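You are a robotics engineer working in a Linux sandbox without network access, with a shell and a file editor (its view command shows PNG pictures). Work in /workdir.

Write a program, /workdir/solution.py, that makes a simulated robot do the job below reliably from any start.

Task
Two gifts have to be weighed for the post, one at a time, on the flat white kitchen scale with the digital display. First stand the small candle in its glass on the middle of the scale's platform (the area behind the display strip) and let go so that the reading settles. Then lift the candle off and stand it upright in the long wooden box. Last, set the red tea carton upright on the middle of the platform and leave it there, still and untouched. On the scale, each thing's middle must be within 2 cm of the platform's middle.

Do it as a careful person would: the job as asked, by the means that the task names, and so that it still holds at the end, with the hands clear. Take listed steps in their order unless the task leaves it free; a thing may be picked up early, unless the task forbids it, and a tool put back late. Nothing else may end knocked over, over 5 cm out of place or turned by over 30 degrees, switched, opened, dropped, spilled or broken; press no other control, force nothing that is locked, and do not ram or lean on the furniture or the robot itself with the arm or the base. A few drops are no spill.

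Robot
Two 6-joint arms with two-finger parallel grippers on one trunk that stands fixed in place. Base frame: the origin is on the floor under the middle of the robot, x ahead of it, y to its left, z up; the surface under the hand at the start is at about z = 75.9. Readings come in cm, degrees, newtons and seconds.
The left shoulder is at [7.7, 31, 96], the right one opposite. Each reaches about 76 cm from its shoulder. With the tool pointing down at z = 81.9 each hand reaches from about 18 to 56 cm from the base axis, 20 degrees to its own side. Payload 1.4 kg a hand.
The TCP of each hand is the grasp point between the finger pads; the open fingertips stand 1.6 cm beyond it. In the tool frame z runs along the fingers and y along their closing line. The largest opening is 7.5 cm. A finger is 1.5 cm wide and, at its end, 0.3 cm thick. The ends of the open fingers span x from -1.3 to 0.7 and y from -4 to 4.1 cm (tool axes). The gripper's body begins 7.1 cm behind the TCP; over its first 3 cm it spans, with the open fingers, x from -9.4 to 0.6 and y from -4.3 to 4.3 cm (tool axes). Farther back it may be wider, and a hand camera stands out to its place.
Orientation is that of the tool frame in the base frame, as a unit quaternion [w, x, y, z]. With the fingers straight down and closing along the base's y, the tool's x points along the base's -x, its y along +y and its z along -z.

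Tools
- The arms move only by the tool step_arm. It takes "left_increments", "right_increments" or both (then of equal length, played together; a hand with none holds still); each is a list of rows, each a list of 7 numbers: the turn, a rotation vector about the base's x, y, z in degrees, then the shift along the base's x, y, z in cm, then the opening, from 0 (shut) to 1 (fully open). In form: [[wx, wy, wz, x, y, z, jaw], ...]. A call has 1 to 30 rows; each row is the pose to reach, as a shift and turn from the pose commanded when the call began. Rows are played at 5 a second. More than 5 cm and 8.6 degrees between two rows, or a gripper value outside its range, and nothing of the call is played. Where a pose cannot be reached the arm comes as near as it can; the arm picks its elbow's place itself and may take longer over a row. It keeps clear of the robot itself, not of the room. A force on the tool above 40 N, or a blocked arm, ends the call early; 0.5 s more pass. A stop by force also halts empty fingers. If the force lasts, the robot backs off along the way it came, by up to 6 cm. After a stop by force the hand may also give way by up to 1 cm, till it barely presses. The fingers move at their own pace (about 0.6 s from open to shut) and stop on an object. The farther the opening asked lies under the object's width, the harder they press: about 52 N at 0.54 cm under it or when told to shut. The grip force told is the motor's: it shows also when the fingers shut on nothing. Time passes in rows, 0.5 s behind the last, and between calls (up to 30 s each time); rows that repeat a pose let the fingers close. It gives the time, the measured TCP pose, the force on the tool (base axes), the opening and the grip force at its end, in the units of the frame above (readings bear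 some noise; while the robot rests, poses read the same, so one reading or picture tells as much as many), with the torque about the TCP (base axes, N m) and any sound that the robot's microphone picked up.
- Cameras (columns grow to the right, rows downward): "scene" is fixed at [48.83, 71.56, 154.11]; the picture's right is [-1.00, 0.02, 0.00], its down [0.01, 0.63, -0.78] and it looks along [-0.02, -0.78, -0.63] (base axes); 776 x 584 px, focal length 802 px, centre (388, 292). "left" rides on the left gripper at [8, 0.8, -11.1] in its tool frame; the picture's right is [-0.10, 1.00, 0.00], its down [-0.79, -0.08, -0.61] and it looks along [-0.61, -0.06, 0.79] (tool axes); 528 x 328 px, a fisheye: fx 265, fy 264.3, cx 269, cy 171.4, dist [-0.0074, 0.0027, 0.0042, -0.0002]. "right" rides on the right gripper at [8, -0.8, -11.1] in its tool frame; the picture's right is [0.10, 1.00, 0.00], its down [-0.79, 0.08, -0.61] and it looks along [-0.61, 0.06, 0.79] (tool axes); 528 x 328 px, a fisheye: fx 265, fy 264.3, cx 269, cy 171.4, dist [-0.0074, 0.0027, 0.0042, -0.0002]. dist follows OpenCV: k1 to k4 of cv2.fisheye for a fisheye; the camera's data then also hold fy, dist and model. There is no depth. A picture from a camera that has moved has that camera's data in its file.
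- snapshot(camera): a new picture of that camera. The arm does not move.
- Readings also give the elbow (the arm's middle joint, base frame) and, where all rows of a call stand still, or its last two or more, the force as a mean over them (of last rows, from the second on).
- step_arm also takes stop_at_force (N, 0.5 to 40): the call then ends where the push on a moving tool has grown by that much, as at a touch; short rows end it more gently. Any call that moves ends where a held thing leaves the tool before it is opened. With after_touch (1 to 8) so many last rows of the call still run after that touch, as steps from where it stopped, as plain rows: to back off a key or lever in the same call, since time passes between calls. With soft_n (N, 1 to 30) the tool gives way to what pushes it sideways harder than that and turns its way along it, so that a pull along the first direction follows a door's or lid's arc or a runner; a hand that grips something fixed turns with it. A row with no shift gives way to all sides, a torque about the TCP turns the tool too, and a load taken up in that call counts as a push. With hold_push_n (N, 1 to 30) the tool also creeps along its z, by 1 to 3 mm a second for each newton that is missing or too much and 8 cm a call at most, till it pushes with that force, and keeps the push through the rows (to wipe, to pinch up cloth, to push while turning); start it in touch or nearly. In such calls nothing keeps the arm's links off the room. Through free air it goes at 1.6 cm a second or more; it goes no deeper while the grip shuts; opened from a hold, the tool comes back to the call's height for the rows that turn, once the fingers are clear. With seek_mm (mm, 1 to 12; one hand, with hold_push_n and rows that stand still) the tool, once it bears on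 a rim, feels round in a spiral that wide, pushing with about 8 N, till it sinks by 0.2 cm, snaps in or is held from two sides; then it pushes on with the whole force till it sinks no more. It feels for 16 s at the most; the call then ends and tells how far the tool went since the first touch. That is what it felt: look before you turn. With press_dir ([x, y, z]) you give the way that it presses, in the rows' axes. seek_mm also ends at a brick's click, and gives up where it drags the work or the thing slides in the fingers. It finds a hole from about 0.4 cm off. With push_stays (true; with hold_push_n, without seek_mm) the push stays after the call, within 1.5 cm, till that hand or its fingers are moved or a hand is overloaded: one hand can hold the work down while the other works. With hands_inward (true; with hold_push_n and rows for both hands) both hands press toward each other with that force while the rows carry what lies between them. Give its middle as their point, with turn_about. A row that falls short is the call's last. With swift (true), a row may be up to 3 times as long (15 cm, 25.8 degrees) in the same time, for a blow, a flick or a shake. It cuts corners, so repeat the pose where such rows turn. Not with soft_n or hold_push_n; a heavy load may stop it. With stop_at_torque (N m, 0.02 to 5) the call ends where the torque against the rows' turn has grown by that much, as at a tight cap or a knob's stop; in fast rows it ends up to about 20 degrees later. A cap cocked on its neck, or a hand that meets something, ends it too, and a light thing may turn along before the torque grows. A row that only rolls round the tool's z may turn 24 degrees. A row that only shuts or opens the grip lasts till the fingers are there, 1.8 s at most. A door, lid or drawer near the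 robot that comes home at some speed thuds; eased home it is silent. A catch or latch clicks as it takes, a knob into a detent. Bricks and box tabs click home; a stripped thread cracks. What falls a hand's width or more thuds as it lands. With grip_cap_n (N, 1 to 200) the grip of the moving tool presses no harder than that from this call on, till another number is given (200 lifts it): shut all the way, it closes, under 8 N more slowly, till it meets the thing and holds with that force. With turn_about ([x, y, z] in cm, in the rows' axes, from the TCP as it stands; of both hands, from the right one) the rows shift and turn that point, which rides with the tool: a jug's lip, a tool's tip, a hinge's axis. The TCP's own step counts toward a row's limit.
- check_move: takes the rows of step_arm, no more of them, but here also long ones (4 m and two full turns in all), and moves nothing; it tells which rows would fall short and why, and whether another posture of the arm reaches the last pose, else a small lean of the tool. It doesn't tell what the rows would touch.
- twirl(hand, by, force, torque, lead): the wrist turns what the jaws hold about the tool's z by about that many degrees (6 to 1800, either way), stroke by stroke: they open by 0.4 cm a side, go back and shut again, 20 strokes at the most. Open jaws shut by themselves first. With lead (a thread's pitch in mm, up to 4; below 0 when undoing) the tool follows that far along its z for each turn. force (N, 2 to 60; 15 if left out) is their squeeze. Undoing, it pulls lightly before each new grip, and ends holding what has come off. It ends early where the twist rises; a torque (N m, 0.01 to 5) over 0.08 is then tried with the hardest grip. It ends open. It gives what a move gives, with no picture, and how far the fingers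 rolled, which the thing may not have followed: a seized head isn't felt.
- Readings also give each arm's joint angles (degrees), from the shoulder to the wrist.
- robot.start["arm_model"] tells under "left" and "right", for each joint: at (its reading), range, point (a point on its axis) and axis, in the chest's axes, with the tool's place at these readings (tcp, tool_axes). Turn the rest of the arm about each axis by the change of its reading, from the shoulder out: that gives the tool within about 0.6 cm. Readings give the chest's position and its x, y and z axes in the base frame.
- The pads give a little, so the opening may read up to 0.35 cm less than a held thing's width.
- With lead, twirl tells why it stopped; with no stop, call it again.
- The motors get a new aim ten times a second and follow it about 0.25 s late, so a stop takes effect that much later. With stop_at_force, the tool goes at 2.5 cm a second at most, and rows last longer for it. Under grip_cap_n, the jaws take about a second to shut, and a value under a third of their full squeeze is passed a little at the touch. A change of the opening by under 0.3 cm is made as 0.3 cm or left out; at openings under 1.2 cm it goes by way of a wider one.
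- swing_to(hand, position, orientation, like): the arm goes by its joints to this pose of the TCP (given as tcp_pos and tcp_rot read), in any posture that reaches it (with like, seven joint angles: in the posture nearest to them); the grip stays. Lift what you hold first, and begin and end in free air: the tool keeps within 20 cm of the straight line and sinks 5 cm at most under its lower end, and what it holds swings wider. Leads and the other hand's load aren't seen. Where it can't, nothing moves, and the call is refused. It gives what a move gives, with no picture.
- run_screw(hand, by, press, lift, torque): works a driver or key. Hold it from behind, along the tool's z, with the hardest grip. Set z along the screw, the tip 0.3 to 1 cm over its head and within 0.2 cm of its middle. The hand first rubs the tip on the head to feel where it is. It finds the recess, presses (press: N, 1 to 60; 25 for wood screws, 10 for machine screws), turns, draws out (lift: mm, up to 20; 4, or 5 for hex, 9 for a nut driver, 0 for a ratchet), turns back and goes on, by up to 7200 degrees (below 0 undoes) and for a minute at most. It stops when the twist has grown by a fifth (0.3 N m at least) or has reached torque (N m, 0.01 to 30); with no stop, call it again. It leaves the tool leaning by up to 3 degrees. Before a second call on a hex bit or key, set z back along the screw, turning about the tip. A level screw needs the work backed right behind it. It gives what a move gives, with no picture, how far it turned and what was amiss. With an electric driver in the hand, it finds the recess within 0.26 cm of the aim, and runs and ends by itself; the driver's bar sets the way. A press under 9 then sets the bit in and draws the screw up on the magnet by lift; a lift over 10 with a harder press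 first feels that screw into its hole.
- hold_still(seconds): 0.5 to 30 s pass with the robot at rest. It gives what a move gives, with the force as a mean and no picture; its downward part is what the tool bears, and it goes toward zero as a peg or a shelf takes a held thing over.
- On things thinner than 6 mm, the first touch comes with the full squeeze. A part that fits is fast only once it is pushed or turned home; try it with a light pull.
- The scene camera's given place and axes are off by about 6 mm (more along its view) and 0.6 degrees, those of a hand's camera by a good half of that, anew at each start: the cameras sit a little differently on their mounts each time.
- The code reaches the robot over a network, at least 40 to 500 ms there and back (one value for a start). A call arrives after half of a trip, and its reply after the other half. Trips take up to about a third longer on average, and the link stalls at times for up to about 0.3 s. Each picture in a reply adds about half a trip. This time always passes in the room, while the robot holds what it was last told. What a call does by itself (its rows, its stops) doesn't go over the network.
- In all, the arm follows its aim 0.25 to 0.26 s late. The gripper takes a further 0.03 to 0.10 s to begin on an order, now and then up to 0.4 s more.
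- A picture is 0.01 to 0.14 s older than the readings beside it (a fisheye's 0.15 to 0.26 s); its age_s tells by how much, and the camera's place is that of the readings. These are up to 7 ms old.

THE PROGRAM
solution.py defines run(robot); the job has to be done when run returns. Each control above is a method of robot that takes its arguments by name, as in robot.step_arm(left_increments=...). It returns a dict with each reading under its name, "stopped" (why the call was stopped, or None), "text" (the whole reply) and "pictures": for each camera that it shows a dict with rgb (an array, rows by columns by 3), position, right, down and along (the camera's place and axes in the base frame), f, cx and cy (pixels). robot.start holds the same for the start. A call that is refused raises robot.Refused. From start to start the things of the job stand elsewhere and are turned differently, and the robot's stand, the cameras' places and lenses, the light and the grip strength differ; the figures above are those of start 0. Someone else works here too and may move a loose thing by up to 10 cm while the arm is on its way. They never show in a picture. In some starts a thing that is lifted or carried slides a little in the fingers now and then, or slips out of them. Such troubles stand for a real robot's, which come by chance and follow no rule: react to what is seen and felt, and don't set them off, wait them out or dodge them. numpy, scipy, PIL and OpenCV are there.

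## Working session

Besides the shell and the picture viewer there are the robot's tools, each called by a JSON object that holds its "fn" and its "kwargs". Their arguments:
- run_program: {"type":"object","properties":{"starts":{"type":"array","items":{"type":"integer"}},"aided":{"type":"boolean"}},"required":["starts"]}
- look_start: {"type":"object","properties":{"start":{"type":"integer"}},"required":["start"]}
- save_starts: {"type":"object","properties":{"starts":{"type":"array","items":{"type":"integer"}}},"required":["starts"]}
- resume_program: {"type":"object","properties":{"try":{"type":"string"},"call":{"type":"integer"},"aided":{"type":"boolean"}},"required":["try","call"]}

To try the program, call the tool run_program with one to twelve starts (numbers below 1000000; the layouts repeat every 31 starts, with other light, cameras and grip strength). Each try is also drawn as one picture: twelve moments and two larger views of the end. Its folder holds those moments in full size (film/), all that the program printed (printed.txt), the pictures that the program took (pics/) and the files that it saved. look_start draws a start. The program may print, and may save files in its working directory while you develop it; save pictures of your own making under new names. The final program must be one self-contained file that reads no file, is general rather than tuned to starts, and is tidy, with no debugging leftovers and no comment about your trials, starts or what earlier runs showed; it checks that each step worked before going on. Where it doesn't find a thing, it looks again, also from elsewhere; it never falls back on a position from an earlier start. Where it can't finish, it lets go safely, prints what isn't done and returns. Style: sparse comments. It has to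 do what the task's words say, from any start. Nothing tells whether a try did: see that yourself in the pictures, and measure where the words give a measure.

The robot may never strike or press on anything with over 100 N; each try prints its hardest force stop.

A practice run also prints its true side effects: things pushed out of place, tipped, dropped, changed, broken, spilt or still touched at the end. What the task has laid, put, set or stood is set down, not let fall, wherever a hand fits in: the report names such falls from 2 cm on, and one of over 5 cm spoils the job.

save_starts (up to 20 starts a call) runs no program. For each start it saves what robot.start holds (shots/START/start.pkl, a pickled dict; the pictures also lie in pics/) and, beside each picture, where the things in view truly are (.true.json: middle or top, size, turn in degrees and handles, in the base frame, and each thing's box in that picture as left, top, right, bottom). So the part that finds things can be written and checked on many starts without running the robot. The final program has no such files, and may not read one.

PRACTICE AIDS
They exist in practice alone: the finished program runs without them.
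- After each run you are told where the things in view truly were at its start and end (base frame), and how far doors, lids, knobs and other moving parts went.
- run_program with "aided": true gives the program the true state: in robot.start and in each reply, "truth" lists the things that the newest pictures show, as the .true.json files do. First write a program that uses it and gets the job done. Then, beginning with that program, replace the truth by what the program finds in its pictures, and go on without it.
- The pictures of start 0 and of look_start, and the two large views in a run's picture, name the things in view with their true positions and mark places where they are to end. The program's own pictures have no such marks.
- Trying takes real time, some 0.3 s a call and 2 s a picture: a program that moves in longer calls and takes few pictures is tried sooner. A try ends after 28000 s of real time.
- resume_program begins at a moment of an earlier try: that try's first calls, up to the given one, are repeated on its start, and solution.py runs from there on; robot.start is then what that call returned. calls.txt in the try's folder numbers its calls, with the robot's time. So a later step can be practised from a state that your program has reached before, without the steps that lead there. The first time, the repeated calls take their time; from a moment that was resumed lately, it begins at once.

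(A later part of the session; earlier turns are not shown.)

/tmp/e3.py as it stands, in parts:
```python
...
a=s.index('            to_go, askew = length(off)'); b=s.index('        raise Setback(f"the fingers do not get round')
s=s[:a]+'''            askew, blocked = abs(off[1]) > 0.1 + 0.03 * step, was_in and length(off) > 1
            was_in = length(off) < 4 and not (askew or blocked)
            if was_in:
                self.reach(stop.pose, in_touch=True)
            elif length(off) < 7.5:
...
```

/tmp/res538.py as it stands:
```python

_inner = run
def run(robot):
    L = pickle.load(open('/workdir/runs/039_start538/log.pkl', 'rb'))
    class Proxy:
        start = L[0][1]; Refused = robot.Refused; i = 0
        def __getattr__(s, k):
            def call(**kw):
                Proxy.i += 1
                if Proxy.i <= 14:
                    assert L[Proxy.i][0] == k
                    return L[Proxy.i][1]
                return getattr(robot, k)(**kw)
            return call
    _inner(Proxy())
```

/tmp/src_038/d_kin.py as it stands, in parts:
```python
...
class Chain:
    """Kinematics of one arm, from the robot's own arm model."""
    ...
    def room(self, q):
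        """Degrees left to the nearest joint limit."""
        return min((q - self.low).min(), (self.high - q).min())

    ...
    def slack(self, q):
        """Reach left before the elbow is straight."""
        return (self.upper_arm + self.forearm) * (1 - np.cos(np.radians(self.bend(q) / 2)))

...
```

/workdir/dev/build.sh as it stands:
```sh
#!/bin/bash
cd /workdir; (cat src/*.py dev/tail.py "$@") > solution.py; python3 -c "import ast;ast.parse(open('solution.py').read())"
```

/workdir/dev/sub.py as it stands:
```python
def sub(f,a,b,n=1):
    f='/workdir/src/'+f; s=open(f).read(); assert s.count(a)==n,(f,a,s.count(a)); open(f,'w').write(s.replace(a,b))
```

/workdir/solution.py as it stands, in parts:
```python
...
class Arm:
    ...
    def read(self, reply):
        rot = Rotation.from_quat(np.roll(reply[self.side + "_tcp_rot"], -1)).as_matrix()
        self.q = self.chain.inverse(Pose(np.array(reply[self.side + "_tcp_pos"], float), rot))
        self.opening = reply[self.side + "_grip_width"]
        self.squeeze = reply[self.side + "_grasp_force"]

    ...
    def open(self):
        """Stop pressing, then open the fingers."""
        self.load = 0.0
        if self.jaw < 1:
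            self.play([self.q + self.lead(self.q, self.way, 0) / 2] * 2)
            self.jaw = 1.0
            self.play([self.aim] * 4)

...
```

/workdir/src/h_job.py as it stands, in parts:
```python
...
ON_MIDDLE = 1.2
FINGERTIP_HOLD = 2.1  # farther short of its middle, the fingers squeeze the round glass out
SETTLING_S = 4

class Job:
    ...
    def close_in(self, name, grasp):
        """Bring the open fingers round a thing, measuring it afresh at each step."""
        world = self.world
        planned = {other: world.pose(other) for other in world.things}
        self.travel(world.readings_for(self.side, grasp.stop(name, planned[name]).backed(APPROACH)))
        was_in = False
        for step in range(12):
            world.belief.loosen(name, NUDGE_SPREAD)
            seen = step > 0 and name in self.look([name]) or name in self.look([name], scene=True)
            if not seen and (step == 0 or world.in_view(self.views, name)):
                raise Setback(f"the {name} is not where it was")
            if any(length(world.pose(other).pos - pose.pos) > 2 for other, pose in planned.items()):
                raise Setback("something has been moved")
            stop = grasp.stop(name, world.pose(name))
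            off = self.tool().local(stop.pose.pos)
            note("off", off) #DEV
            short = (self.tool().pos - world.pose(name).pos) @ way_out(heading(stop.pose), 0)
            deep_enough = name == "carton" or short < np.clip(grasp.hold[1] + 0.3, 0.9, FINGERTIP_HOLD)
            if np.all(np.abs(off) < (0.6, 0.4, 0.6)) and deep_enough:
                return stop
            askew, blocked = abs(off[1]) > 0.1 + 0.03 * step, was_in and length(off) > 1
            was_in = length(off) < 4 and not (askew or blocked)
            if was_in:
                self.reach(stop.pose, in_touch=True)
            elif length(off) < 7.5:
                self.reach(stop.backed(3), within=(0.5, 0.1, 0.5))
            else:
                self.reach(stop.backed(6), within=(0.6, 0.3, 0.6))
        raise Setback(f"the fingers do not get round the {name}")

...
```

```bash
cd /workdir; grep -E "plan|off |AGAIN|candle true|follow left" runs/043_start538/dev.txt | cut -c1-190 | sed -n 8,50p
```

```text
[16 t63]     candle true [79.1  5.1 80.1] tilt 0 err [-0.34  0.02  0.01] yaw 0.0 
[16 t63] AGAIN something has been moved
[18 t63]     candle true [79.1  5.1 80.1] tilt 0 err [-0.31  0.    0.01] yaw 0.0 
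[18 t63] plan candle (inf, None)
[18 t63] plan candle (np.float64(78.37116823300539), Grasp(side='left', yaw=np.float64(-8.878572299571712), pitch=np.float64(77.5), hold=(6.4, 2), slope=40))
[19 t102]   follow left n=5 miss [-0.01  0.19 -0.24] [-1.  1.  1. -1. -1. -1.] [-0.01 -0.19 -0.23  0.36 -0.7  -0.13] 7.5
[21 t102]     candle true [79.1  5.1 80.1] tilt 0 err [-0.33  0.    0.01] yaw 0.0 
[21 t102] off [ 4.68 -0.03  9.81]
[22 t106]   follow left n=9 miss [-0.02  0.12  0.04] [-1.  1. -1.  1. -1. -1.] [ 0.05  0.16 -0.39  0.4  -0.2  -0.09] 7.5
[23 t106]     candle true [79.1  5.1 80.1] tilt 0 err [-0.29  0.04  0.01] yaw 0.0 
[23 t106] off [ 2.71 -0.07  5.4 ]
[24 t109]   follow left n=6 miss [ 0.05 -0.    0.08] [-1.  1. -1.  1. -1. -1.] [ 0.02 -0.05  0.    0.36 -0.01 -0.09] 7.5
[25 t109]     candle true [79.1  5.1 80.1] tilt 0 err [-0.3   0.04  0.01] yaw 0.0 
[25 t109] off [1.36 0.06 2.61]
[26 t112]   follow left n=8 miss [ 0.04 -0.02  0.13] [-1.  1. -1.  1. -1. -1.] [ 0.02  0.03 -0.02  0.27  0.06 -0.18] 7.5
[27 t112]     candle true [79.1  5.1 80.1] tilt 0 err [-0.03 -0.09  0.01] yaw 0.0 
[27 t112] off [-0.01 -0.05  0.26]
[28 t115]   follow left n=4 miss [-0.11  0.15  0.11] [-0.  1. -1.  1.  1. -1.] [ 0.06  0.06 -0.08  0.14 -0.25 -0.2 ] 7.5
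[29 t115]     candle true [79.1  5.1 80.1] tilt 0 err [ 0.03 -0.13  0.01] yaw 0.0 
[29 t115] off [ 0.02 -0.15  0.22]
[30 t118]   follow left n=4 miss [-0.25 -0.17 -0.01] [ 1.  1. -1.  1. -1. -1.] [-0.19 -0.58  1.16 -0.72  0.01  0.07] 7.5
[31 t118]     candle true [79.1  5.1 80.1] tilt 0 err [-0.03 -0.41  0.01] yaw 0.0 
[31 t118] off [-0.11 -0.12  0.19]
[32 t120]   follow left n=4 miss [-0.25  0.11 -0.02] [ 1.  1. -1.  1.  1.  1.] [ 0.07 -0.08 -0.1   0.29  0.28  0.12] 7.5
[33 t120]     candle true [79.1  5.1 80.1] tilt 0 err [-0.   -0.48  0.02] yaw 0.0 
[33 t120] off [-0.11 -0.16  0.29]
[33 t120] AGAIN the place is out of reach
[34 t125]   follow left n=12 miss [-0.05 -0.   -0.45] [ 1. -1.  1.  1.  1.  1.] [ 0.02 -0.26 -0.41  0.51  0.2   0.17] 7.5
[36 t125]     candle true [79.1  5.1 80.1] tilt 0 err [-0.17 -0.15  0.01] yaw 0.0 
[36 t125] plan candle (inf, None)
[36 t125] plan candle (inf, None)
[36 t125] AGAIN no arm can take the candle to the scale
[37 t133]   follow left n=12 miss [ 0.17 -0.07 -0.11] [ 1. -1.  1. -1.  1.  1.] [ 0.09 -0.43  0.42  0.04  0.33  0.12] 7.5
[39 t141]   follow left n=30 miss [ 0.11 -0.15  0.12] [-1. -1.  1.  1. -1. -1.] [-0.46  0.1   0.18 -0.24 -0.21 -0.23] 7.5
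[41 t145]   follow left n=15 miss [-0.17 -0.   -0.03] [ 1.  1. -1.  1. -1. -1.] [ 0.13  0.15 -0.22 -0.11  0.62  0.41] 7.5
[43 t148]   follow left n=7 miss [-0.13  0.1   0.01] [ 1. -1.  1. -1.  1.  1.] [-0.02  0.52 -0.35  0.03 -0.06  0.1 ] 7.5
[45 t152]   follow left n=15 miss [0.08 0.01 0.07] [-1.  1. -1.  1. -1.  1.] [-0.17 -0.12  0.26 -0.1  -0.21 -0.55] 7.5
[50 t163]     candle true [79.1  5.1 80.1] tilt 0 err [-0.4  -0.05 -0.  ] yaw 0.0 
[50 t163] plan candle (inf, None)
[50 t163] plan candle (np.float64(75.60461257212683), Grasp(side='left', yaw=np.float64(-13.934832905162526), pitch=np.float64(75.0), hold=(6.4, 2), slope=np.float64(15.0)))
[51 t199]   follow left n=26 miss [-0.07 -0.26  0.08] [ 1.  1. -1. -1.  1.  1.] [-0.31  0.1   0.2  -0.46 -0.25  0.15] 7.5
[53 t199]     candle true [79.1  5.1 80.1] tilt 0 err [-0.33 -0.09  0.  ] yaw 0.0 
[53 t199] off [-1.    0.79 11.09]
```

```bash
cd /workdir; cat > /tmp/bend.py <<'EOF'

LEAST_BEND = 12.5
def _can_follow(self, path):
    fits = [self.room(q) > 1 and self.slack(q) > 0.16 for q in path]
    return fits[-1] and fits == sorted(fits)
Chain.can_follow = _can_follow
STEPS = STEPS[:1]
SETBACKS_ALLOWED = 4
EOF
dev/build.sh /tmp/bend.py /tmp/res538.py
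```

```text
(no output)
```

{"fn": "resume_program", "kwargs": {"try": "039_start538", "call": 14, "aided": true}}

```text
start 538: the program ran to its end; ended at 156 s after 31 calls; force stops 0; side effects: jar candle was dragged, not carried; picture: runs/044_start538/film.png
truly, at the start (base frame, cm): jar candle middle [73.3, 7.6, 80.1], turned -135.0 degrees; kitchen scale pan top [54.3, -6.5, 77.8], turned -45.0 degrees; peg box top [30.4, 1.8, 76.7], turned 47.0 degrees; tea box middle [66.5, -22.6, 79.9], turned -135.0 degrees; kitchen scale tare button middle [50.8, -17.7, 77.9], slid to -0.0 (shut 0.0, open 0.2); peg box middle [30.4, 1.8, 80.5], turned 47.0 degrees; kitchen scale middle [53.0, -7.8, 76.9], turned -45.0 degrees
truly, at the end (base frame, cm): jar candle middle [82.0, 4.6, 80.1], turned -133.0 degrees; kitchen scale pan top [54.3, -6.5, 77.8], turned -45.0 degrees; peg box top [30.4, 1.8, 76.7], turned 47.0 degrees; tea box middle [66.5, -22.6, 79.9], turned -135.0 degrees
truly, parts that move: kitchen scale tare button slides from 0 (shut) to 2 (open) mm: -0 at the start, -0 to -0 on the way, -0 at the end; table lamp switch turns from 0 (shut) to 50 (open) degrees: 50 at the start, 50 to 50 on the way, 50 at the end
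Setback: something has been moved
Setback: the candle does not sit in the fingers
Setback: no arm can take the candle to the scale
Setback: no arm can take the candle to the scale
Giving up: no arm can take the candle to the scale
Not done: the candle on the scale
calls 46 cpu 104
```

```bash
cd /workdir; grep -E "plan|off |AGAIN|candle true|follow left|SWAY|STOP" runs/044_start538/dev.txt | cut -c1-190 | sed -n 12,40p
```

```text
[18 t63] plan candle (np.float64(78.37578301554177), Grasp(side='left', yaw=np.float64(-8.878142526843117), pitch=np.float64(77.5), hold=(6.4, 2), slope=40))
[19 t102]   follow left n=5 miss [-0.02  0.19 -0.22] [-1.  1.  1. -1. -1. -1.] [ 0.04 -0.1  -0.18  0.07 -0.47 -0.15] 7.5
[21 t102]     candle true [79.1  5.1 80.1] tilt 0 err [-0.34  0.02  0.01] yaw 0.0 
[21 t102] off [4.7  0.02 9.81]
[22 t106]   follow left n=9 miss [0.   0.09 0.14] [-1.  1. -1.  1. -1. -1.] [ 0.02  0.2  -0.19  0.11 -0.33 -0.45] 7.5
[23 t106]     candle true [79.1  5.1 80.1] tilt 0 err [-0.37  0.08  0.01] yaw 0.0 
[23 t106] off [2.81 0.01 5.32]
[24 t108]   follow left n=6 miss [ 0.05 -0.02  0.03] [-1.  1. -1.  1. -1. -1.] [-0.02 -0.15 -0.08  0.68 -0.15 -0.26] 7.5
[25 t108]     candle true [79.1  5.1 80.1] tilt 0 err [-0.4   0.08  0.01] yaw 0.0 
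[25 t108] off [1.33 0.07 2.6 ]
[26 t112]   follow left n=7 miss [0.08 0.   0.18] [-1.  1. -1.  1. -1. -1.] [ 0.02 -0.07  0.23  0.23  0.06  0.32] 7.5
[27 t112]     candle true [79.1  5.1 80.1] tilt 0 err [-0.87  0.27  0.01] yaw 0.0 
[27 t112] off [ 0.42  0.15 -0.52]
[28 t116] AGAIN the candle does not sit in the fingers
[31 t122]   follow left n=12 miss [-0.03 -0.05 -0.34] [ 1. -1.  1.  1.  1.  1.] [-0.03 -0.27 -0.17  0.31  0.13  0.21] 7.48
[33 t122]     candle true [82.   4.6 80.1] tilt 0 err [-0.4  -0.01  0.  ] yaw 0.0 
[33 t122] plan candle (inf, None)
[33 t122] plan candle (inf, None)
[33 t122] AGAIN no arm can take the candle to the scale
[34 t134]   follow left n=28 miss [ 0.04 -0.03 -0.05] [-1. -1.  1.  1. -1. -1.] [-0.02  0.04 -0.16  0.15  0.22  0.3 ] 7.48
[36 t139]   follow left n=15 miss [-0.14  0.28  0.06] [ 1.  1. -1.  1.  1.  1.] [ 0.33  0.09  0.04 -0.61 -0.03  0.05] 7.48
[38 t141]   follow left n=7 miss [-0.09 -0.08  0.17] [ 1. -1.  1. -1. -1.  1.] [-0.13  0.34  0.04  0.01  0.19  0.02] 7.48
[40 t145]   follow left n=15 miss [-0.04  0.   -0.16] [-1.  1. -1.  1.  1.  0.] [-0.13 -0.1  -0.25  0.13 -0.47 -0.56] 7.48
[45 t156]     candle true [82.   4.6 80.1] tilt 0 err [-0.58  0.06  0.  ] yaw 0.0 
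[45 t156] plan candle (inf, None)
[45 t156] plan candle (inf, None)
[45 t156] AGAIN no arm can take the candle to the scale
```

```bash
cd /workdir; cat > /tmp/edit.py <<'EOF'
exec(open('/workdir/dev/sub.py').read())
sub('h_job.py','''            deep_enough = name == "carton" or short < np.clip(grasp.hold[1] + 0.3, 0.9, FINGERTIP_HOLD)
''','''            deep_enough = name == "carton" or short < max(grasp.hold[1], 0.6) + 0.3
''')
sub('h_job.py','''FINGERTIP_HOLD = 2.1  # farther short of its middle, the fingers squeeze the round glass out
''','')
EOF
python3 /tmp/edit.py; dev/final.sh; grep -nE "note\(|report\(|#DEV|open\(\"|pickle" solution.py; awk 'length>120' solution.py; wc -l solution.py; diff /tmp/final_038.py solution.py; cp solution.py /tmp/final_045.py; rm -rf /tmp/src_045; cp -r src /tmp/src_045
```

```text
1770 solution.py
603a604,608
> def evidence_needed(name, views):
>     """Chance edges add up over many pictures, too."""
>     return KINDS[name].least_evidence * max(1, len(views) / 5)
> 
> 
907a913,916
>     def has_room(self, name, row):
>         pose = upright(*row[1:3], TABLE, row[3])
>         return all(keeps_off(name, pose, other, self.pose(other).pos) for other in self.neighbours(name))
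> 
927c936
<         found = [np.zeros(4)]
---
>         best, tried = np.zeros(4), 0
932,939c941,950
<             while len(scores) and len(found) <= 8:
<                 best = scores[np.argmax(scores[:, 0])]
<                 scores = scores[(length(scores[:, 1:3] - best[1:3]) > 2 * step)
<                                 | (np.abs(wrap(scores[:, 3] - best[3], kind.period or 360)) > 25)]
<                 pose = upright(*best[1:3], TABLE, best[3])
<                 if all(keeps_off(name, pose, other, self.pose(other).pos) for other in self.neighbours(name)):
<                     found.append(self.polish(views, name, self.polish(views, name, best, 0.4 * step), 0.15 * step))
<         return max(found, key=lambda row: row[0])
---
>             while len(scores) and tried < (8 if best[0] > 2 * evidence_needed(name, views) else 24):
>                 row = scores[np.argmax(scores[:, 0])]
>                 scores = scores[(length(scores[:, 1:3] - row[1:3]) > 2 * step)
>                                 | (np.abs(wrap(scores[:, 3] - row[3], kind.period or 360)) > 25)]
>                 if self.has_room(name, row):
>                     tried += 1
>                     row = self.polish(views, name, self.polish(views, name, row, 0.4 * step), 0.15 * step)
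>                     if row[0] > best[0] and self.has_room(name, row):
>                         best = row
>         return best
947,949c958,961
<         if evidence >= KINDS[name].least_evidence:
<             self.stand(name, upright(x, y, 0, yaw), spread)
<         return evidence >= KINDS[name].least_evidence
---
>         if evidence < evidence_needed(name, views):
>             return False
>         self.stand(name, upright(x, y, 0, yaw), spread)
>         return True
1000c1012
<         if best[0] > max(staying[0] + 0.08, KINDS[name].least_evidence):
---
>         if best[0] > max(staying[0] + 0.08, evidence_needed(name, views)):
1163c1175,1176
< GIFTS = {"candle": Gift(2.5, 40, 2.0, (5.5, 7.3), {(4.4, 0): 0, (5.2, 0): 0.25, (5.2, 0.6): 1, (6.2, 1.6): 18}),
---
> GIFTS = {"candle": Gift(2.5, 40, 2.0, (5.5, 7.3), {(4.4, 0): 0, (5.2, 0): 0.25, (5.2, 0.6): 1, (6.2, 1.6): 18,
>                                                    (6.3, 1.8): 40, (6.4, 2): 60}),
1264c1277
<     def grasps(self, name, pitch, hold):
---
>     def grasps(self, name, pitch, hold, yaw_step):
1267c1280
<         yaws = bearing(thing.rot[:, 0]) + np.array([0, 180]) if KINDS[name].period else self.yaws_toward(thing.pos, 7.5)
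---
>         lengthwise = bearing(thing.rot[:, 0]) + np.array([0, 180])
1269c1282
<         for yaw in yaws:
---
>         for yaw in lengthwise if KINDS[name].period else self.yaws_toward(thing.pos, yaw_step):
1420c1433
< def plan_move(world, name, spots):
---
> def best_grasp(world, name, spots, pitches, yaw_step):
1423,1424c1436,1437
<     for side, pitch, (hold, hold_cost) in itertools.product(SIDES, range(0, 76, 5), GIFTS[name].holds.items()):
<         cost, grasp = Planner(world, side).grasps(name, pitch, hold)
---
>     for side, pitch, (hold, hold_cost) in itertools.product(SIDES, pitches, GIFTS[name].holds.items()):
>         cost, grasp = Planner(world, side).grasps(name, pitch, hold, yaw_step)
1436a1450,1455
> def plan_move(world, name, spots):
>     """A grasp from a coarse choice, or else from a fine one of those that reach farthest."""
>     return best_grasp(world, name, spots, np.arange(0, 76, 5), 7.5) \
>         or best_grasp(world, name, spots, np.arange(60, 80, 2.5), 2.5)
> 
> 
1566c1585,1586
<             if np.all(np.abs(off) < (0.6, 0.4, 0.6)) and (name == "carton" or short < max(grasp.hold[1], 0.6) + 0.3):
---
>             deep_enough = name == "carton" or short < max(grasp.hold[1], 0.6) + 0.3
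>             if np.all(np.abs(off) < (0.6, 0.4, 0.6)) and deep_enough:
1672,1673c1692,1694
<             if self.planner().can_stand(name, self.below(name).pos):
<                 self.set_down(name, self.below(name))
---
>             below = self.below(name)
>             if length(below.pos - self.taken_from) < 1.5 or self.planner().can_stand(name, below.pos):
>                 self.set_down(name, below)
```

{"fn": "run_program", "kwargs": {"starts": [548,549,550,551,552,553,554,555,556,557,558,559]}}

```text
start 548: the program ran to its end; ended at 831 s after 250 calls; force stops 0; side effects: jar candle tipped; jar candle was let fall 3 cm into its place; picture: runs/045_start548/film.png
truly, at the start (base frame, cm): jar candle middle [71.2, -16.8, 80.1], turned 135.0 degrees; kitchen scale pan top [57.1, 2.3, 77.8], turned -135.0 degrees; peg box top [66.5, 31.6, 76.7], turned 45.0 degrees; tea box middle [41.0, -9.9, 79.9], turned 135.0 degrees; kitchen scale tare button middle [45.9, 5.7, 77.9], slid to -0.0 (shut 0.0, open 0.2); kitchen scale middle [55.9, 3.5, 76.9], turned -135.0 degrees; peg box middle [66.5, 31.6, 80.5], turned 45.0 degrees; table salt shaker middle [63.3, -26.5, 81.0], turned 135.0 degrees; table pepper shaker middle [60.0, -21.8, 81.0], turned 135.0 degrees; battery table lamp middle [72.8, -29.7, 89.8], turned 135.0 degrees
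truly, at the end (base frame, cm): jar candle middle [74.2, 23.5, 79.4], turned 97.0 degrees; kitchen scale pan top [57.1, 2.3, 77.8], turned -135.0 degrees; peg box top [66.5, 31.9, 76.7], turned 45.0 degrees; tea box middle [41.0, -9.9, 79.9], turned 135.0 degrees
truly, parts that move: kitchen scale tare button slides from 0 (shut) to 2 (open) mm: -0 at the start, -0 to -0 on the way, -0 at the end; table lamp switch turns from 0 (shut) to 50 (open) degrees: 50 at the start, 50 to 50 on the way, 50 at the end
Setback: stopped in row 7 (right hand): the held thing left the tool; the commanded pose is now the measured one
Setback: stopped in row 10 (left hand): the held thing left the tool; the commanded pose is now the measured one
Setback: the candle is not where it was
Setback: stopped in row 6 (left hand): the held thing left the tool; the commanded pose is now the measured one
Setback: the candle cannot be found
Setback: the candle cannot be found
Setback: the candle cannot be found
Giving up: the candle cannot be found
Not done: the candle in the box
Not done: the carton on the scale

start 549: the program ran to its end; ended at 312 s after 120 calls; force stops 0; side effects: none; picture: runs/045_start549/film.png
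truly, at the start (base frame, cm): jar candle middle [73.3, 7.6, 80.1], turned -135.0 degrees; kitchen scale pan top [54.4, -6.6, 77.8], turned -45.0 degrees; peg box top [32.0, 3.2, 76.7], turned 124.0 degrees; tea box middle [66.5, -22.6, 79.9], turned -135.0 degrees; kitchen scale tare button middle [51.0, -17.8, 77.9], slid to -0.0 (shut 0.0, open 0.2); peg box middle [32.0, 3.2, 80.5], turned 124.0 degrees; kitchen scale middle [53.2, -7.9, 76.9], turned -45.0 degrees
truly, at the end (base frame, cm): jar candle middle [32.3, 3.3, 80.0], turned 150.0 degrees; kitchen scale pan top [54.4, -6.6, 77.8], turned -45.0 degrees; peg box top [32.0, 3.2, 76.7], turned 124.0 degrees; tea box middle [54.5, -6.6, 81.7], turned -93.0 degrees
truly, parts that move: kitchen scale tare button slides from 0 (shut) to 2 (open) mm: -0 at the start, -0 to -0 on the way, -0 at the end; table lamp switch turns from 0 (shut) to 50 (open) degrees: 50 at the start, 50 to 50 on the way, 50 at the end
Setback: stopped in row 6 (left hand): the held thing left the tool; the commanded pose is now the measured one

start 550: the program ran to its end; ended at 254 s after 95 calls; force stops 0; side effects: none; picture: runs/045_start550/film.png
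truly, at the start (base frame, cm): jar candle middle [73.3, 7.6, 80.1], turned -135.0 degrees; kitchen scale pan top [54.3, -6.5, 77.8], turned -45.0 degrees; peg box top [27.5, 8.0, 76.7], turned -72.0 degrees; tea box middle [66.5, -22.6, 79.9], turned -135.0 degrees; peg box middle [27.5, 8.0, 80.5], turned -72.0 degrees; kitchen scale tare button middle [50.8, -17.7, 77.9], slid to -0.0 (shut 0.0, open 0.2); kitchen scale middle [53.0, -7.8, 76.9], turned -45.0 degrees; wad of napkins middle [72.7, 19.2, 83.6], turned -95.0 degrees; wad of napkins middle [74.4, 18.6, 84.0], turned -95.0 degrees; napkin holder middle [73.5, 19.1, 81.8], turned -95.0 degrees
truly, at the end (base frame, cm): jar candle middle [27.6, 8.1, 80.0], turned 174.0 degrees; kitchen scale pan top [54.3, -6.5, 77.8], turned -45.0 degrees; tea box middle [54.8, -6.3, 81.7], turned 176.0 degrees
truly, parts that move: kitchen scale tare button slides from 0 (shut) to 2 (open) mm: -0 at the start, -0 to -0 on the way, -0 at the end; table lamp switch turns from 0 (shut) to 50 (open) degrees: 50 at the start, 50 to 50 on the way, 50 at the end

start 551: the program ran to its end; ended at 237 s after 93 calls; force stops 0; side effects: none; picture: runs/045_start551/film.png
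truly, at the start (base frame, cm): jar candle middle [71.2, -16.8, 80.1], turned 135.0 degrees; kitchen scale pan top [57.1, 2.3, 77.8], turned -135.0 degrees; tea box middle [41.0, -9.9, 79.9], turned 135.0 degrees; kitchen scale tare button middle [45.9, 5.7, 77.9], slid to -0.0 (shut 0.0, open 0.2); kitchen scale middle [55.9, 3.5, 76.9], turned -135.0 degrees; peg box middle [67.6, 32.4, 80.5], turned 57.0 degrees; table pepper shaker middle [60.0, -21.8, 81.0], turned 135.0 degrees; table salt shaker middle [63.3, -26.5, 81.0], turned 135.0 degrees
truly, at the end (base frame, cm): jar candle middle [65.9, 30.1, 80.0], turned 143.0 degrees; tea box middle [57.2, 2.1, 81.7], turned -179.0 degrees
truly, parts that move: kitchen scale tare button slides from 0 (shut) to 2 (open) mm: -0 at the start, -0 to -0 on the way, -0 at the end; table lamp switch turns from 0 (shut) to 50 (open) degrees: 50 at the start, 50 to 50 on the way, 50 at the end

start 552: the program ran to its end; ended at 279 s after 119 calls; force stops 0; side effects: none; picture: runs/045_start552/film.png
truly, at the start (base frame, cm): jar candle middle [71.2, -16.8, 80.1], turned 135.0 degrees; kitchen scale pan top [57.1, 2.3, 77.8], turned -135.0 degrees; peg box top [70.5, 31.2, 76.7], turned -127.0 degrees; tea box middle [41.0, -9.9, 79.9], turned 135.0 degrees; kitchen scale tare button middle [45.9, 5.7, 77.9], slid to -0.0 (shut 0.0, open 0.2); kitchen scale middle [55.9, 3.5, 76.9], turned -135.0 degrees; peg box middle [70.5, 31.2, 80.5], turned -127.0 degrees; table pepper shaker middle [60.0, -21.8, 81.0], turned 135.0 degrees; table salt shaker middle [63.3, -26.5, 81.0], turned 135.0 degrees
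truly, at the end (base frame, cm): jar candle middle [68.8, 28.7, 80.0], turned 171.0 degrees; peg box top [70.5, 31.2, 76.7], turned -127.0 degrees; tea box middle [57.1, 2.4, 81.7], turned -179.0 degrees
truly, parts that move: kitchen scale tare button slides from 0 (shut) to 2 (open) mm: -0 at the start, -0 to -0 on the way, -0 at the end; table lamp switch turns from 0 (shut) to 50 (open) degrees: 50 at the start, 50 to 50 on the way, 50 at the end
Setback: stopped in row 8 (left hand): the held thing left the tool; the commanded pose is now the measured one
Setback: something has been moved

start 553: the program ran to its end; ended at 231 s after 94 calls; force stops 0; side effects: none; picture: runs/045_start553/film.png
truly, at the start (base frame, cm): jar candle middle [73.3, 14.6, 80.1], turned -135.0 degrees; kitchen scale pan top [54.3, 0.6, 77.8], turned -45.0 degrees; peg box top [29.8, 12.5, 76.7], turned -127.0 degrees; tea box middle [66.5, -15.6, 79.9], turned -135.0 degrees; kitchen scale tare button middle [50.8, -10.7, 77.9], slid to -0.0 (shut 0.0, open 0.2); kitchen scale middle [53.0, -0.7, 76.9], turned -45.0 degrees; peg box middle [29.8, 12.5, 80.5], turned -127.0 degrees
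truly, at the end (base frame, cm): jar candle middle [31.5, 15.2, 80.0], turned -172.0 degrees; kitchen scale pan top [54.3, 0.6, 77.8], turned -45.0 degrees; peg box top [29.8, 12.5, 76.7], turned -127.0 degrees; tea box middle [54.3, 0.6, 81.7], turned -178.0 degrees
truly, parts that move: kitchen scale tare button slides from 0 (shut) to 2 (open) mm: -0 at the start, -0 to -0 on the way, -0 at the end; table lamp switch turns from 0 (shut) to 50 (open) degrees: 50 at the start, 50 to 50 on the way, 50 at the end

start 554: the program ran to its end; ended at 245 s after 96 calls; force stops 0; side effects: none; picture: runs/045_start554/film.png
truly, at the start (base frame, cm): jar candle middle [71.2, -16.8, 80.1], turned 135.0 degrees; kitchen scale pan top [57.1, 2.3, 77.8], turned -135.0 degrees; tea box middle [41.0, -9.9, 79.9], turned 135.0 degrees; kitchen scale tare button middle [45.9, 5.7, 77.9], slid to -0.0 (shut 0.0, open 0.2); kitchen scale middle [55.9, 3.5, 76.9], turned -135.0 degrees
truly, at the end (base frame, cm): jar candle middle [68.2, 28.2, 80.0], turned -174.0 degrees; tea box middle [57.4, 2.0, 81.7], turned -179.0 degrees
truly, parts that move: kitchen scale tare button slides from 0 (shut) to 2 (open) mm: -0 at the start, -0 to -0 on the way, -0 at the end; table lamp switch turns from 0 (shut) to 50 (open) degrees: 50 at the start, 50 to 50 on the way, 50 at the end

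start 555: the program ran to its end; ended at 424 s after 149 calls; force stops 0; side effects: none; picture: runs/045_start555/film.png
truly, at the start (base frame, cm): jar candle middle [69.7, 11.0, 80.1], turned -135.0 degrees; kitchen scale pan top [50.7, -3.1, 77.8], turned -45.0 degrees; tea box middle [62.8, -19.2, 79.9], turned -135.0 degrees; peg box middle [20.4, 10.4, 80.5], turned 156.0 degrees; kitchen scale tare button middle [47.2, -14.3, 77.9], slid to -0.0 (shut 0.0, open 0.2); kitchen scale middle [49.4, -4.4, 76.9], turned -45.0 degrees
truly, at the end (base frame, cm): jar candle middle [22.8, 8.2, 80.0], turned 87.0 degrees; kitchen scale pan top [50.7, -3.1, 77.8], turned -45.0 degrees; peg box top [20.0, 8.5, 76.7], turned 149.0 degrees; tea box middle [50.7, -3.1, 81.7], turned -179.0 degrees
truly, parts that move: kitchen scale tare button slides from 0 (shut) to 2 (open) mm: -0 at the start, -0 to -0 on the way, -0 at the end; table lamp switch turns from 0 (shut) to 50 (open) degrees: 50 at the start, 50 to 50 on the way, 50 at the end
Setback: the box is not where it was

start 556: the program ran to its end; ended at 301 s after 136 calls; force stops 0; side effects: none; picture: runs/045_start556/film.png
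truly, at the start (base frame, cm): jar candle middle [71.2, -16.8, 80.1], turned 135.0 degrees; kitchen scale pan top [57.1, 2.3, 77.8], turned -135.0 degrees; peg box top [71.2, 26.8, 76.7], turned 44.0 degrees; tea box middle [41.0, -9.9, 79.9], turned 135.0 degrees; kitchen scale tare button middle [45.9, 5.7, 77.9], slid to -0.0 (shut 0.0, open 0.2); kitchen scale middle [55.9, 3.5, 76.9], turned -135.0 degrees; peg box middle [71.2, 26.8, 80.5], turned 44.0 degrees; table salt shaker middle [63.3, -26.5, 81.0], turned 135.0 degrees; table pepper shaker middle [60.0, -21.8, 81.0], turned 135.0 degrees
truly, at the end (base frame, cm): jar candle middle [73.0, 28.2, 80.0], turned 65.0 degrees; kitchen scale pan top [57.1, 2.3, 77.8], turned -135.0 degrees; peg box top [72.4, 27.7, 76.7], turned 46.0 degrees; tea box middle [57.2, 2.1, 81.7], turned -179.0 degrees
truly, parts that move: kitchen scale tare button slides from 0 (shut) to 2 (open) mm: -0 at the start, -0 to -0 on the way, -0 at the end; table lamp switch turns from 0 (shut) to 50 (open) degrees: 50 at the start, 50 to 50 on the way, 50 at the end
Setback: stopped in row 9 (left hand): the held thing left the tool; the commanded pose is now the measured one
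Setback: stopped in row 6 (left hand): the held thing left the tool; the commanded pose is now the measured one

start 557: the program ran to its end; ended at 237 s after 100 calls; force stops 0; side effects: none; picture: runs/045_start557/film.png
truly, at the start (base frame, cm): jar candle middle [73.3, 7.6, 80.1], turned -135.0 degrees; kitchen scale pan top [54.3, -6.5, 77.8], turned -45.0 degrees; peg box top [30.0, 10.6, 76.7], turned 128.0 degrees; tea box middle [66.5, -22.6, 79.9], turned -135.0 degrees; peg box middle [30.0, 10.6, 80.5], turned 128.0 degrees; kitchen scale tare button middle [50.8, -17.7, 77.9], slid to -0.0 (shut 0.0, open 0.2); kitchen scale middle [53.0, -7.8, 76.9], turned -45.0 degrees; wad of napkins middle [72.7, 19.2, 83.6], turned -95.0 degrees; wad of napkins middle [74.4, 18.6, 84.0], turned -95.0 degrees; napkin holder middle [73.5, 19.1, 81.8], turned -95.0 degrees
truly, at the end (base frame, cm): jar candle middle [29.9, 10.3, 80.0], turned 158.0 degrees; kitchen scale pan top [54.3, -6.5, 77.8], turned -45.0 degrees; peg box top [30.0, 10.6, 76.7], turned 128.0 degrees; tea box middle [54.4, -6.3, 81.7], turned 176.0 degrees
truly, parts that move: kitchen scale tare button slides from 0 (shut) to 2 (open) mm: -0 at the start, -0 to -0 on the way, -0 at the end; table lamp switch turns from 0 (shut) to 50 (open) degrees: 50 at the start, 50 to 50 on the way, 50 at the end
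Setback: the candle does not sit in the fingers

start 558: the program ran to its end; ended at 303 s after 104 calls; force stops 0; side effects: none; picture: runs/045_start558/film.png
truly, at the start (base frame, cm): jar candle middle [73.3, 7.6, 80.1], turned -135.0 degrees; kitchen scale pan top [54.3, -6.5, 77.8], turned -45.0 degrees; peg box top [26.2, 8.8, 76.7], turned 95.0 degrees; tea box middle [66.5, -22.6, 79.9], turned -135.0 degrees; kitchen scale tare button middle [50.8, -17.7, 77.9], slid to -0.0 (shut 0.0, open 0.2); peg box middle [26.2, 8.8, 80.5], turned 95.0 degrees; kitchen scale middle [53.0, -7.8, 76.9], turned -45.0 degrees
truly, at the end (base frame, cm): jar candle middle [26.3, 9.0, 80.0], turned -174.0 degrees; kitchen scale pan top [54.3, -6.5, 77.8], turned -45.0 degrees; tea box middle [54.9, -6.5, 81.7], turned 176.0 degrees
truly, parts that move: kitchen scale tare button slides from 0 (shut) to 2 (open) mm: -0 at the start, -0 to -0 on the way, -0 at the end; table lamp switch turns from 0 (shut) to 50 (open) degrees: 50 at the start, 50 to 50 on the way, 50 at the end
Setback: something has been moved

start 559: the program ran to its end; ended at 268 s after 95 calls; force stops 0; side effects: none; picture: runs/045_start559/film.png
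truly, at the start (base frame, cm): jar candle middle [71.2, -16.8, 80.1], turned 135.0 degrees; kitchen scale pan top [57.1, 2.3, 77.8], turned -135.0 degrees; peg box top [67.6, 29.0, 76.7], turned -37.0 degrees; tea box middle [41.0, -9.9, 79.9], turned 135.0 degrees; kitchen scale tare button middle [45.9, 5.7, 77.9], slid to -0.0 (shut 0.0, open 0.2); kitchen scale middle [55.9, 3.5, 76.9], turned -135.0 degrees; peg box middle [67.6, 29.0, 80.5], turned -37.0 degrees
truly, at the end (base frame, cm): jar candle middle [65.4, 31.2, 80.0], turned -146.0 degrees; peg box top [67.6, 29.0, 76.7], turned -37.0 degrees; tea box middle [57.3, 2.3, 81.7], turned -179.0 degrees
truly, parts that move: kitchen scale tare button slides from 0 (shut) to 2 (open) mm: -0 at the start, -0 to -0 on the way, -0 at the end; table lamp switch turns from 0 (shut) to 50 (open) degrees: 50 at the start, 50 to 50 on the way, 50 at the end
```

View /workdir/runs/045_start548/film.png

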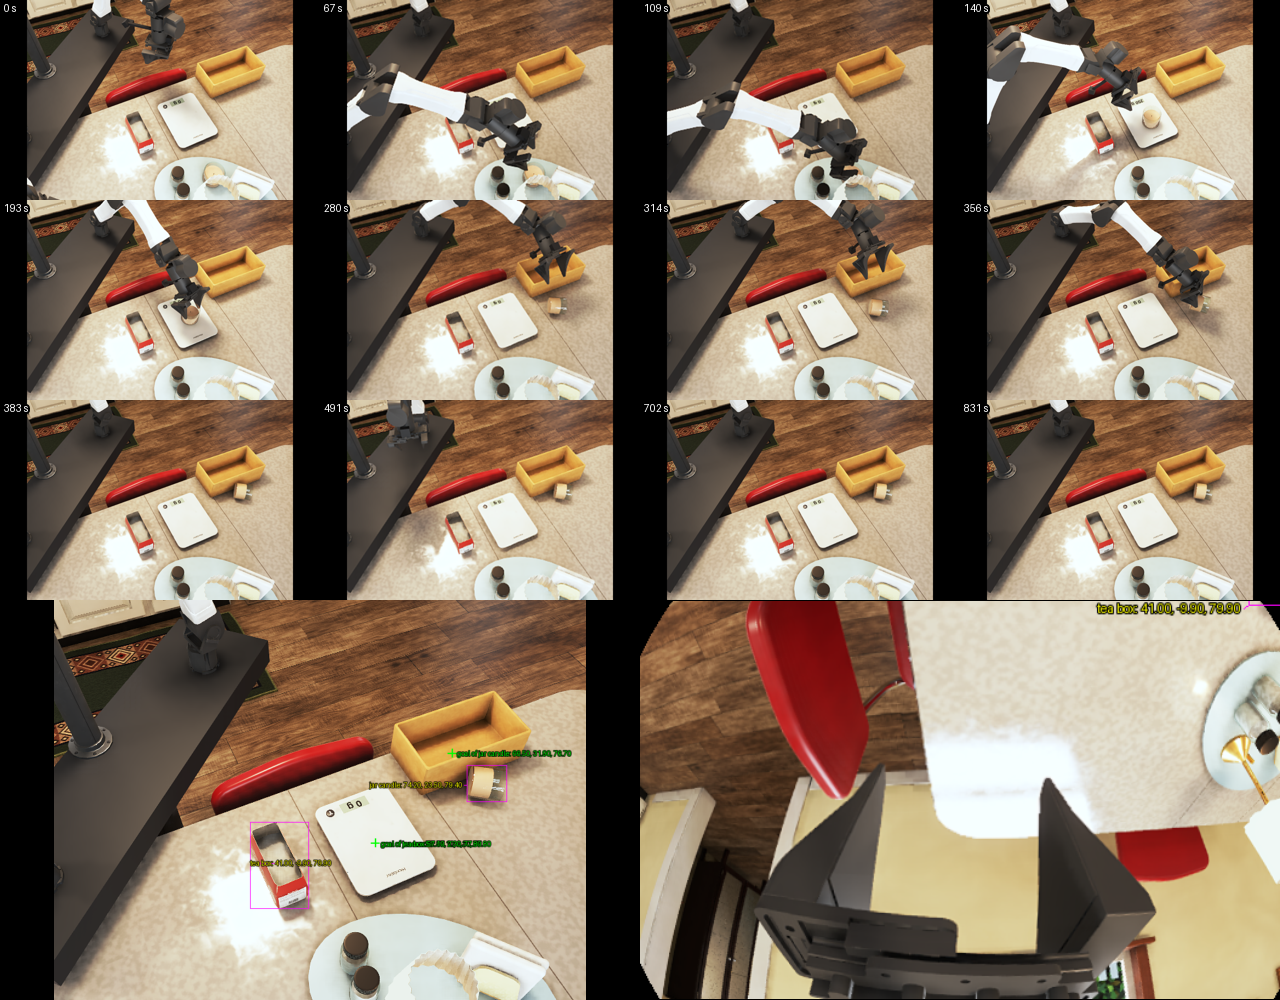

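```bash
cd /workdir; ls runs/045_start548 runs/045_start548/film; ls runs/045_start548/pics | grep png | tr '\n' ' '; sed -n 40,150p runs/045_start548/calls.txt | awk '{printf "%s:%s:%s ", $1,$2,substr($4,1,4)}'; python3 dev/weighed.py runs/045_start*
```

```text
runs/045_start548:
calls.txt
film
film.png
pics
printed.txt
solution.py

runs/045_start548/film:
00_0s.png
01_67s.png
02_109s.png
03_140s.png
04_193s.png
05_280s.png
06_314s.png
07_356s.png
08_383s.png
09_491s.png
10_702s.png
11_831s.png
000_left.png 000_right.png 000_scene.png 004_scene.png 006_left.png 009_left.png 013_right.png 015_right.png 020_right.png 021_scene.png 023_right.png 026_right.png 028_right.png 036_right.png 037_scene.png 040_right.png 041_scene.png 043_right.png 046_right.png 048_right.png 052_right.png 053_scene.png 056_right.png 057_scene.png 065_right.png 066_scene.png 070_right.png 071_scene.png 074_left.png 075_scene.png 077_left.png 079_left.png 082_left.png 085_left.png 086_scene.png 090_left.png 091_scene.png 093_left.png 094_scene.png 096_left.png 097_scene.png 099_scene.png 101_left.png 103_left.png 107_right.png 109_right.png 113_left.png 114_scene.png 116_left.png 117_left.png 118_scene.png 120_left.png 121_left.png 122_scene.png 124_left.png 125_left.png 126_scene.png 128_left.png 129_left.png 130_scene.png 132_left.png 133_left.png 134_scene.png 136_left.png 137_left.png 138_scene.png 140_left.png 141_scene.png 143_left.png 144_scene.png 146_left.png 147_scene.png 149_left.png 150_left.png 151_scene.png 153_left.png 154_left.png 155_scene.png 157_left.png 158_left.png 159_scene.png 162_left.png 163_scene.png 167_left.png 168_scene.png 170_left.png 171_scene.png 173_left.png 174_scene.png 176_scene.png 178_left.png 180_left.png 183_right.png 185_right.png 190_left.png 192_left.png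 195_right.png 197_right.png 201_left.png 203_left.png 206_right.png 208_right.png 210_scene.png 212_left.png 214_left.png 217_right.png 219_right.png 223_left.png 225_left.png 228_right.png 230_right.png 234_left.png 236_left.png 239_right.png 241_right.png 243_scene.png 245_left.png 247_left.png 250_right.png 252_right.png 256_left.png 258_left.png 261_right.png 263_right.png 267_left.png 269_left.png 272_right.png 274_right.png 40:117.7:step 41:118.0:snap 42:118.3:snap 43:124.6:step 44:124.9:snap 45:125.3:snap 46:129.8:step 47:131.6:step 48:133.4:step 49:134.6:step 50:136.3:step 51:139.8:step 52:140.0:snap 53:140.4:snap 54:148.9:step 55:153.6:hold 56:153.9:snap 57:154.3:snap 58:176.0:step 59:176.3:snap 60:176.7:snap 61:180.9:step 62:181.1:snap 63:184.1:step 64:184.3:snap 65:187.2:step 66:187.5:snap 67:190.0:step 68:192.0:step 69:192.2:snap 70:192.6:snap 71:198.2:step 72:199.4:step 73:201.4:step 74:201.7:snap 75:202.0:snap 76:208.5:step 77:208.8:snap 78:209.2:snap 79:214.1:step 80:214.4:snap 81:214.8:snap 82:221.3:step 83:221.5:snap 84:225.8:step 85:226.1:snap 86:228.6:step 87:228.9:snap 88:233.3:step 89:237.5:step 90:237.8:snap 91:240.1:step 92:240.4:snap 93:244.8:step 94:280.1:step 95:280.4:snap 96:280.8:snap 97:284.7:step 98:285.0:snap 99:285.9:snap 100:286.3:snap 101:289.6:step 102:289.9:snap 103:290.7:snap 104:291.0:snap 105:294.1:step 106:294.4:snap 107:295.1:snap 108:295.4:snap 109:298.3:step 110:298.6:snap 111:299.3:snap 112:299.7:snap 113:302.8:step 114:303.1:snap 115:303.7:snap 116:304.1:snap 117:307.2:step 118:307.5:snap 119:308.2:snap 120:308.6:snap 121:313.1:step 122:313.4:snap 123:313.8:snap 124:320.2:step 125:320.5:snap 126:320.9:snap 127:332.0:step 128:332.2:snap 129:332.6:snap 130:337.0:step 131:337.2:snap 132:338.5:snap 133:338.9:snap 134:342.4:step 135:342.6:snap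 136:343.6:snap 137:344.0:snap 138:347.6:step 139:347.8:snap 140:349.0:snap 141:349.4:snap 142:353.0:step 143:355.1:step 144:355.4:snap 145:355.8:snap 146:359.7:step 147:360.9:step 148:362.9:step 149:363.2:snap 150:363.6:snap runs/045_start548  carton 57.7 cm
runs/045_start549  candle 0.3 cm  carton 0.3 cm
runs/045_start550  candle 0.4 cm  carton 0.6 cm
runs/045_start551  candle 0.1 cm  carton 0.3 cm
runs/045_start552  candle 0.2 cm  carton 0.2 cm
runs/045_start553  candle 0.5 cm  carton 0.6 cm
runs/045_start554  candle 0.1 cm  carton 0.3 cm
runs/045_start555  candle 0.2 cm  carton 0.1 cm
runs/045_start556  candle 0.3 cm  carton 0.2 cm
runs/045_start557  candle 0.5 cm  carton 0.9 cmTraceback (most recent call last):
  File "/workdir/dev/weighed.py", line 15, in <module>
    w=World({}); v=load(w,files[0]); w.find([v],'scale',STANDING_SPREAD*(1,1,2,5,5,1)); w.fit(v,['scale'],rough=False)
                                                                                        ~~~~~^^^^^^^^^^^^^^^^^^^^^^^^^
  File "/workdir/src/e_world.py", line 299, in fit
    self.belief.mean, self.belief.cov, seen = self.attempt(view, names or list(self.things), rough)
                                              ~~~~~~~~~~~~^^^^^^^^^^^^^^^^^^^^^^^^^^^^^^^^^^^^^^^^^
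  File "/workdir/src/e_world.py", line 283, in attempt
    traces = self.traces(view, names, x)
  File "/workdir/src/e_world.py", line 222, in traces
    return [trace for name in names for trace in [self.trace(view, name, x)] if len(trace.rows) >= 6]
                                                  ~~~~~~~~~~^^^^^^^^^^^^^^^
  File "/workdir/src/e_world.py", line 195, in trace
    pose = self.outlined(view, name, x)
  File "/workdir/src/e_world.py", line 190, in outlined
    pose = self.tool(view.name, view.q, x) if name == "fingers" else self.pose(name, x)
                                                                     ~~~~~~~~~^^^^^^^^^
  File "/workdir/src/e_world.py", line 114, in pose
    return self.tool(self.holder[name], x=x) @ self.grip(name, x) if name in self.holder else self.grip(name, x)
                                                                                              ~~~~~~~~~^^^^^^^^^
  File "/workdir/src/e_world.py", line 111, in grip
    return nudged(self.things[name], self.error(name, x))
                  ~~~~~~~~~~~^^^^^^
KeyError: 'scale'
```

```bash
cd /workdir; python3 - <<'EOF'
import cv2,numpy as np
d='runs/045_start548/pics/'
names=['086_scene','091_scene','094_scene','114_scene','144_scene','163_scene','085_left','090_left','093_left','113_left','143_left','162_left']
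ims=[]
for n in names:
    im=cv2.imread(d+n+'.png')
    if 'scene' in n: im=im[40:390,330:776]
    im=cv2.resize(im,(446,int(446*im.shape[0]/im.shape[1]))); im=cv2.copyMakeBorder(im,0,350-im.shape[0],0,0,0)
    cv2.putText(im,n,(5,20),0,.6,(0,255,0),2); ims.append(im)
cv2.imwrite('/tmp/a.png',np.vstack([np.hstack(ims[i:i+3]) for i in range(0,12,3)]))
EOF
```

```text
(no output)
```

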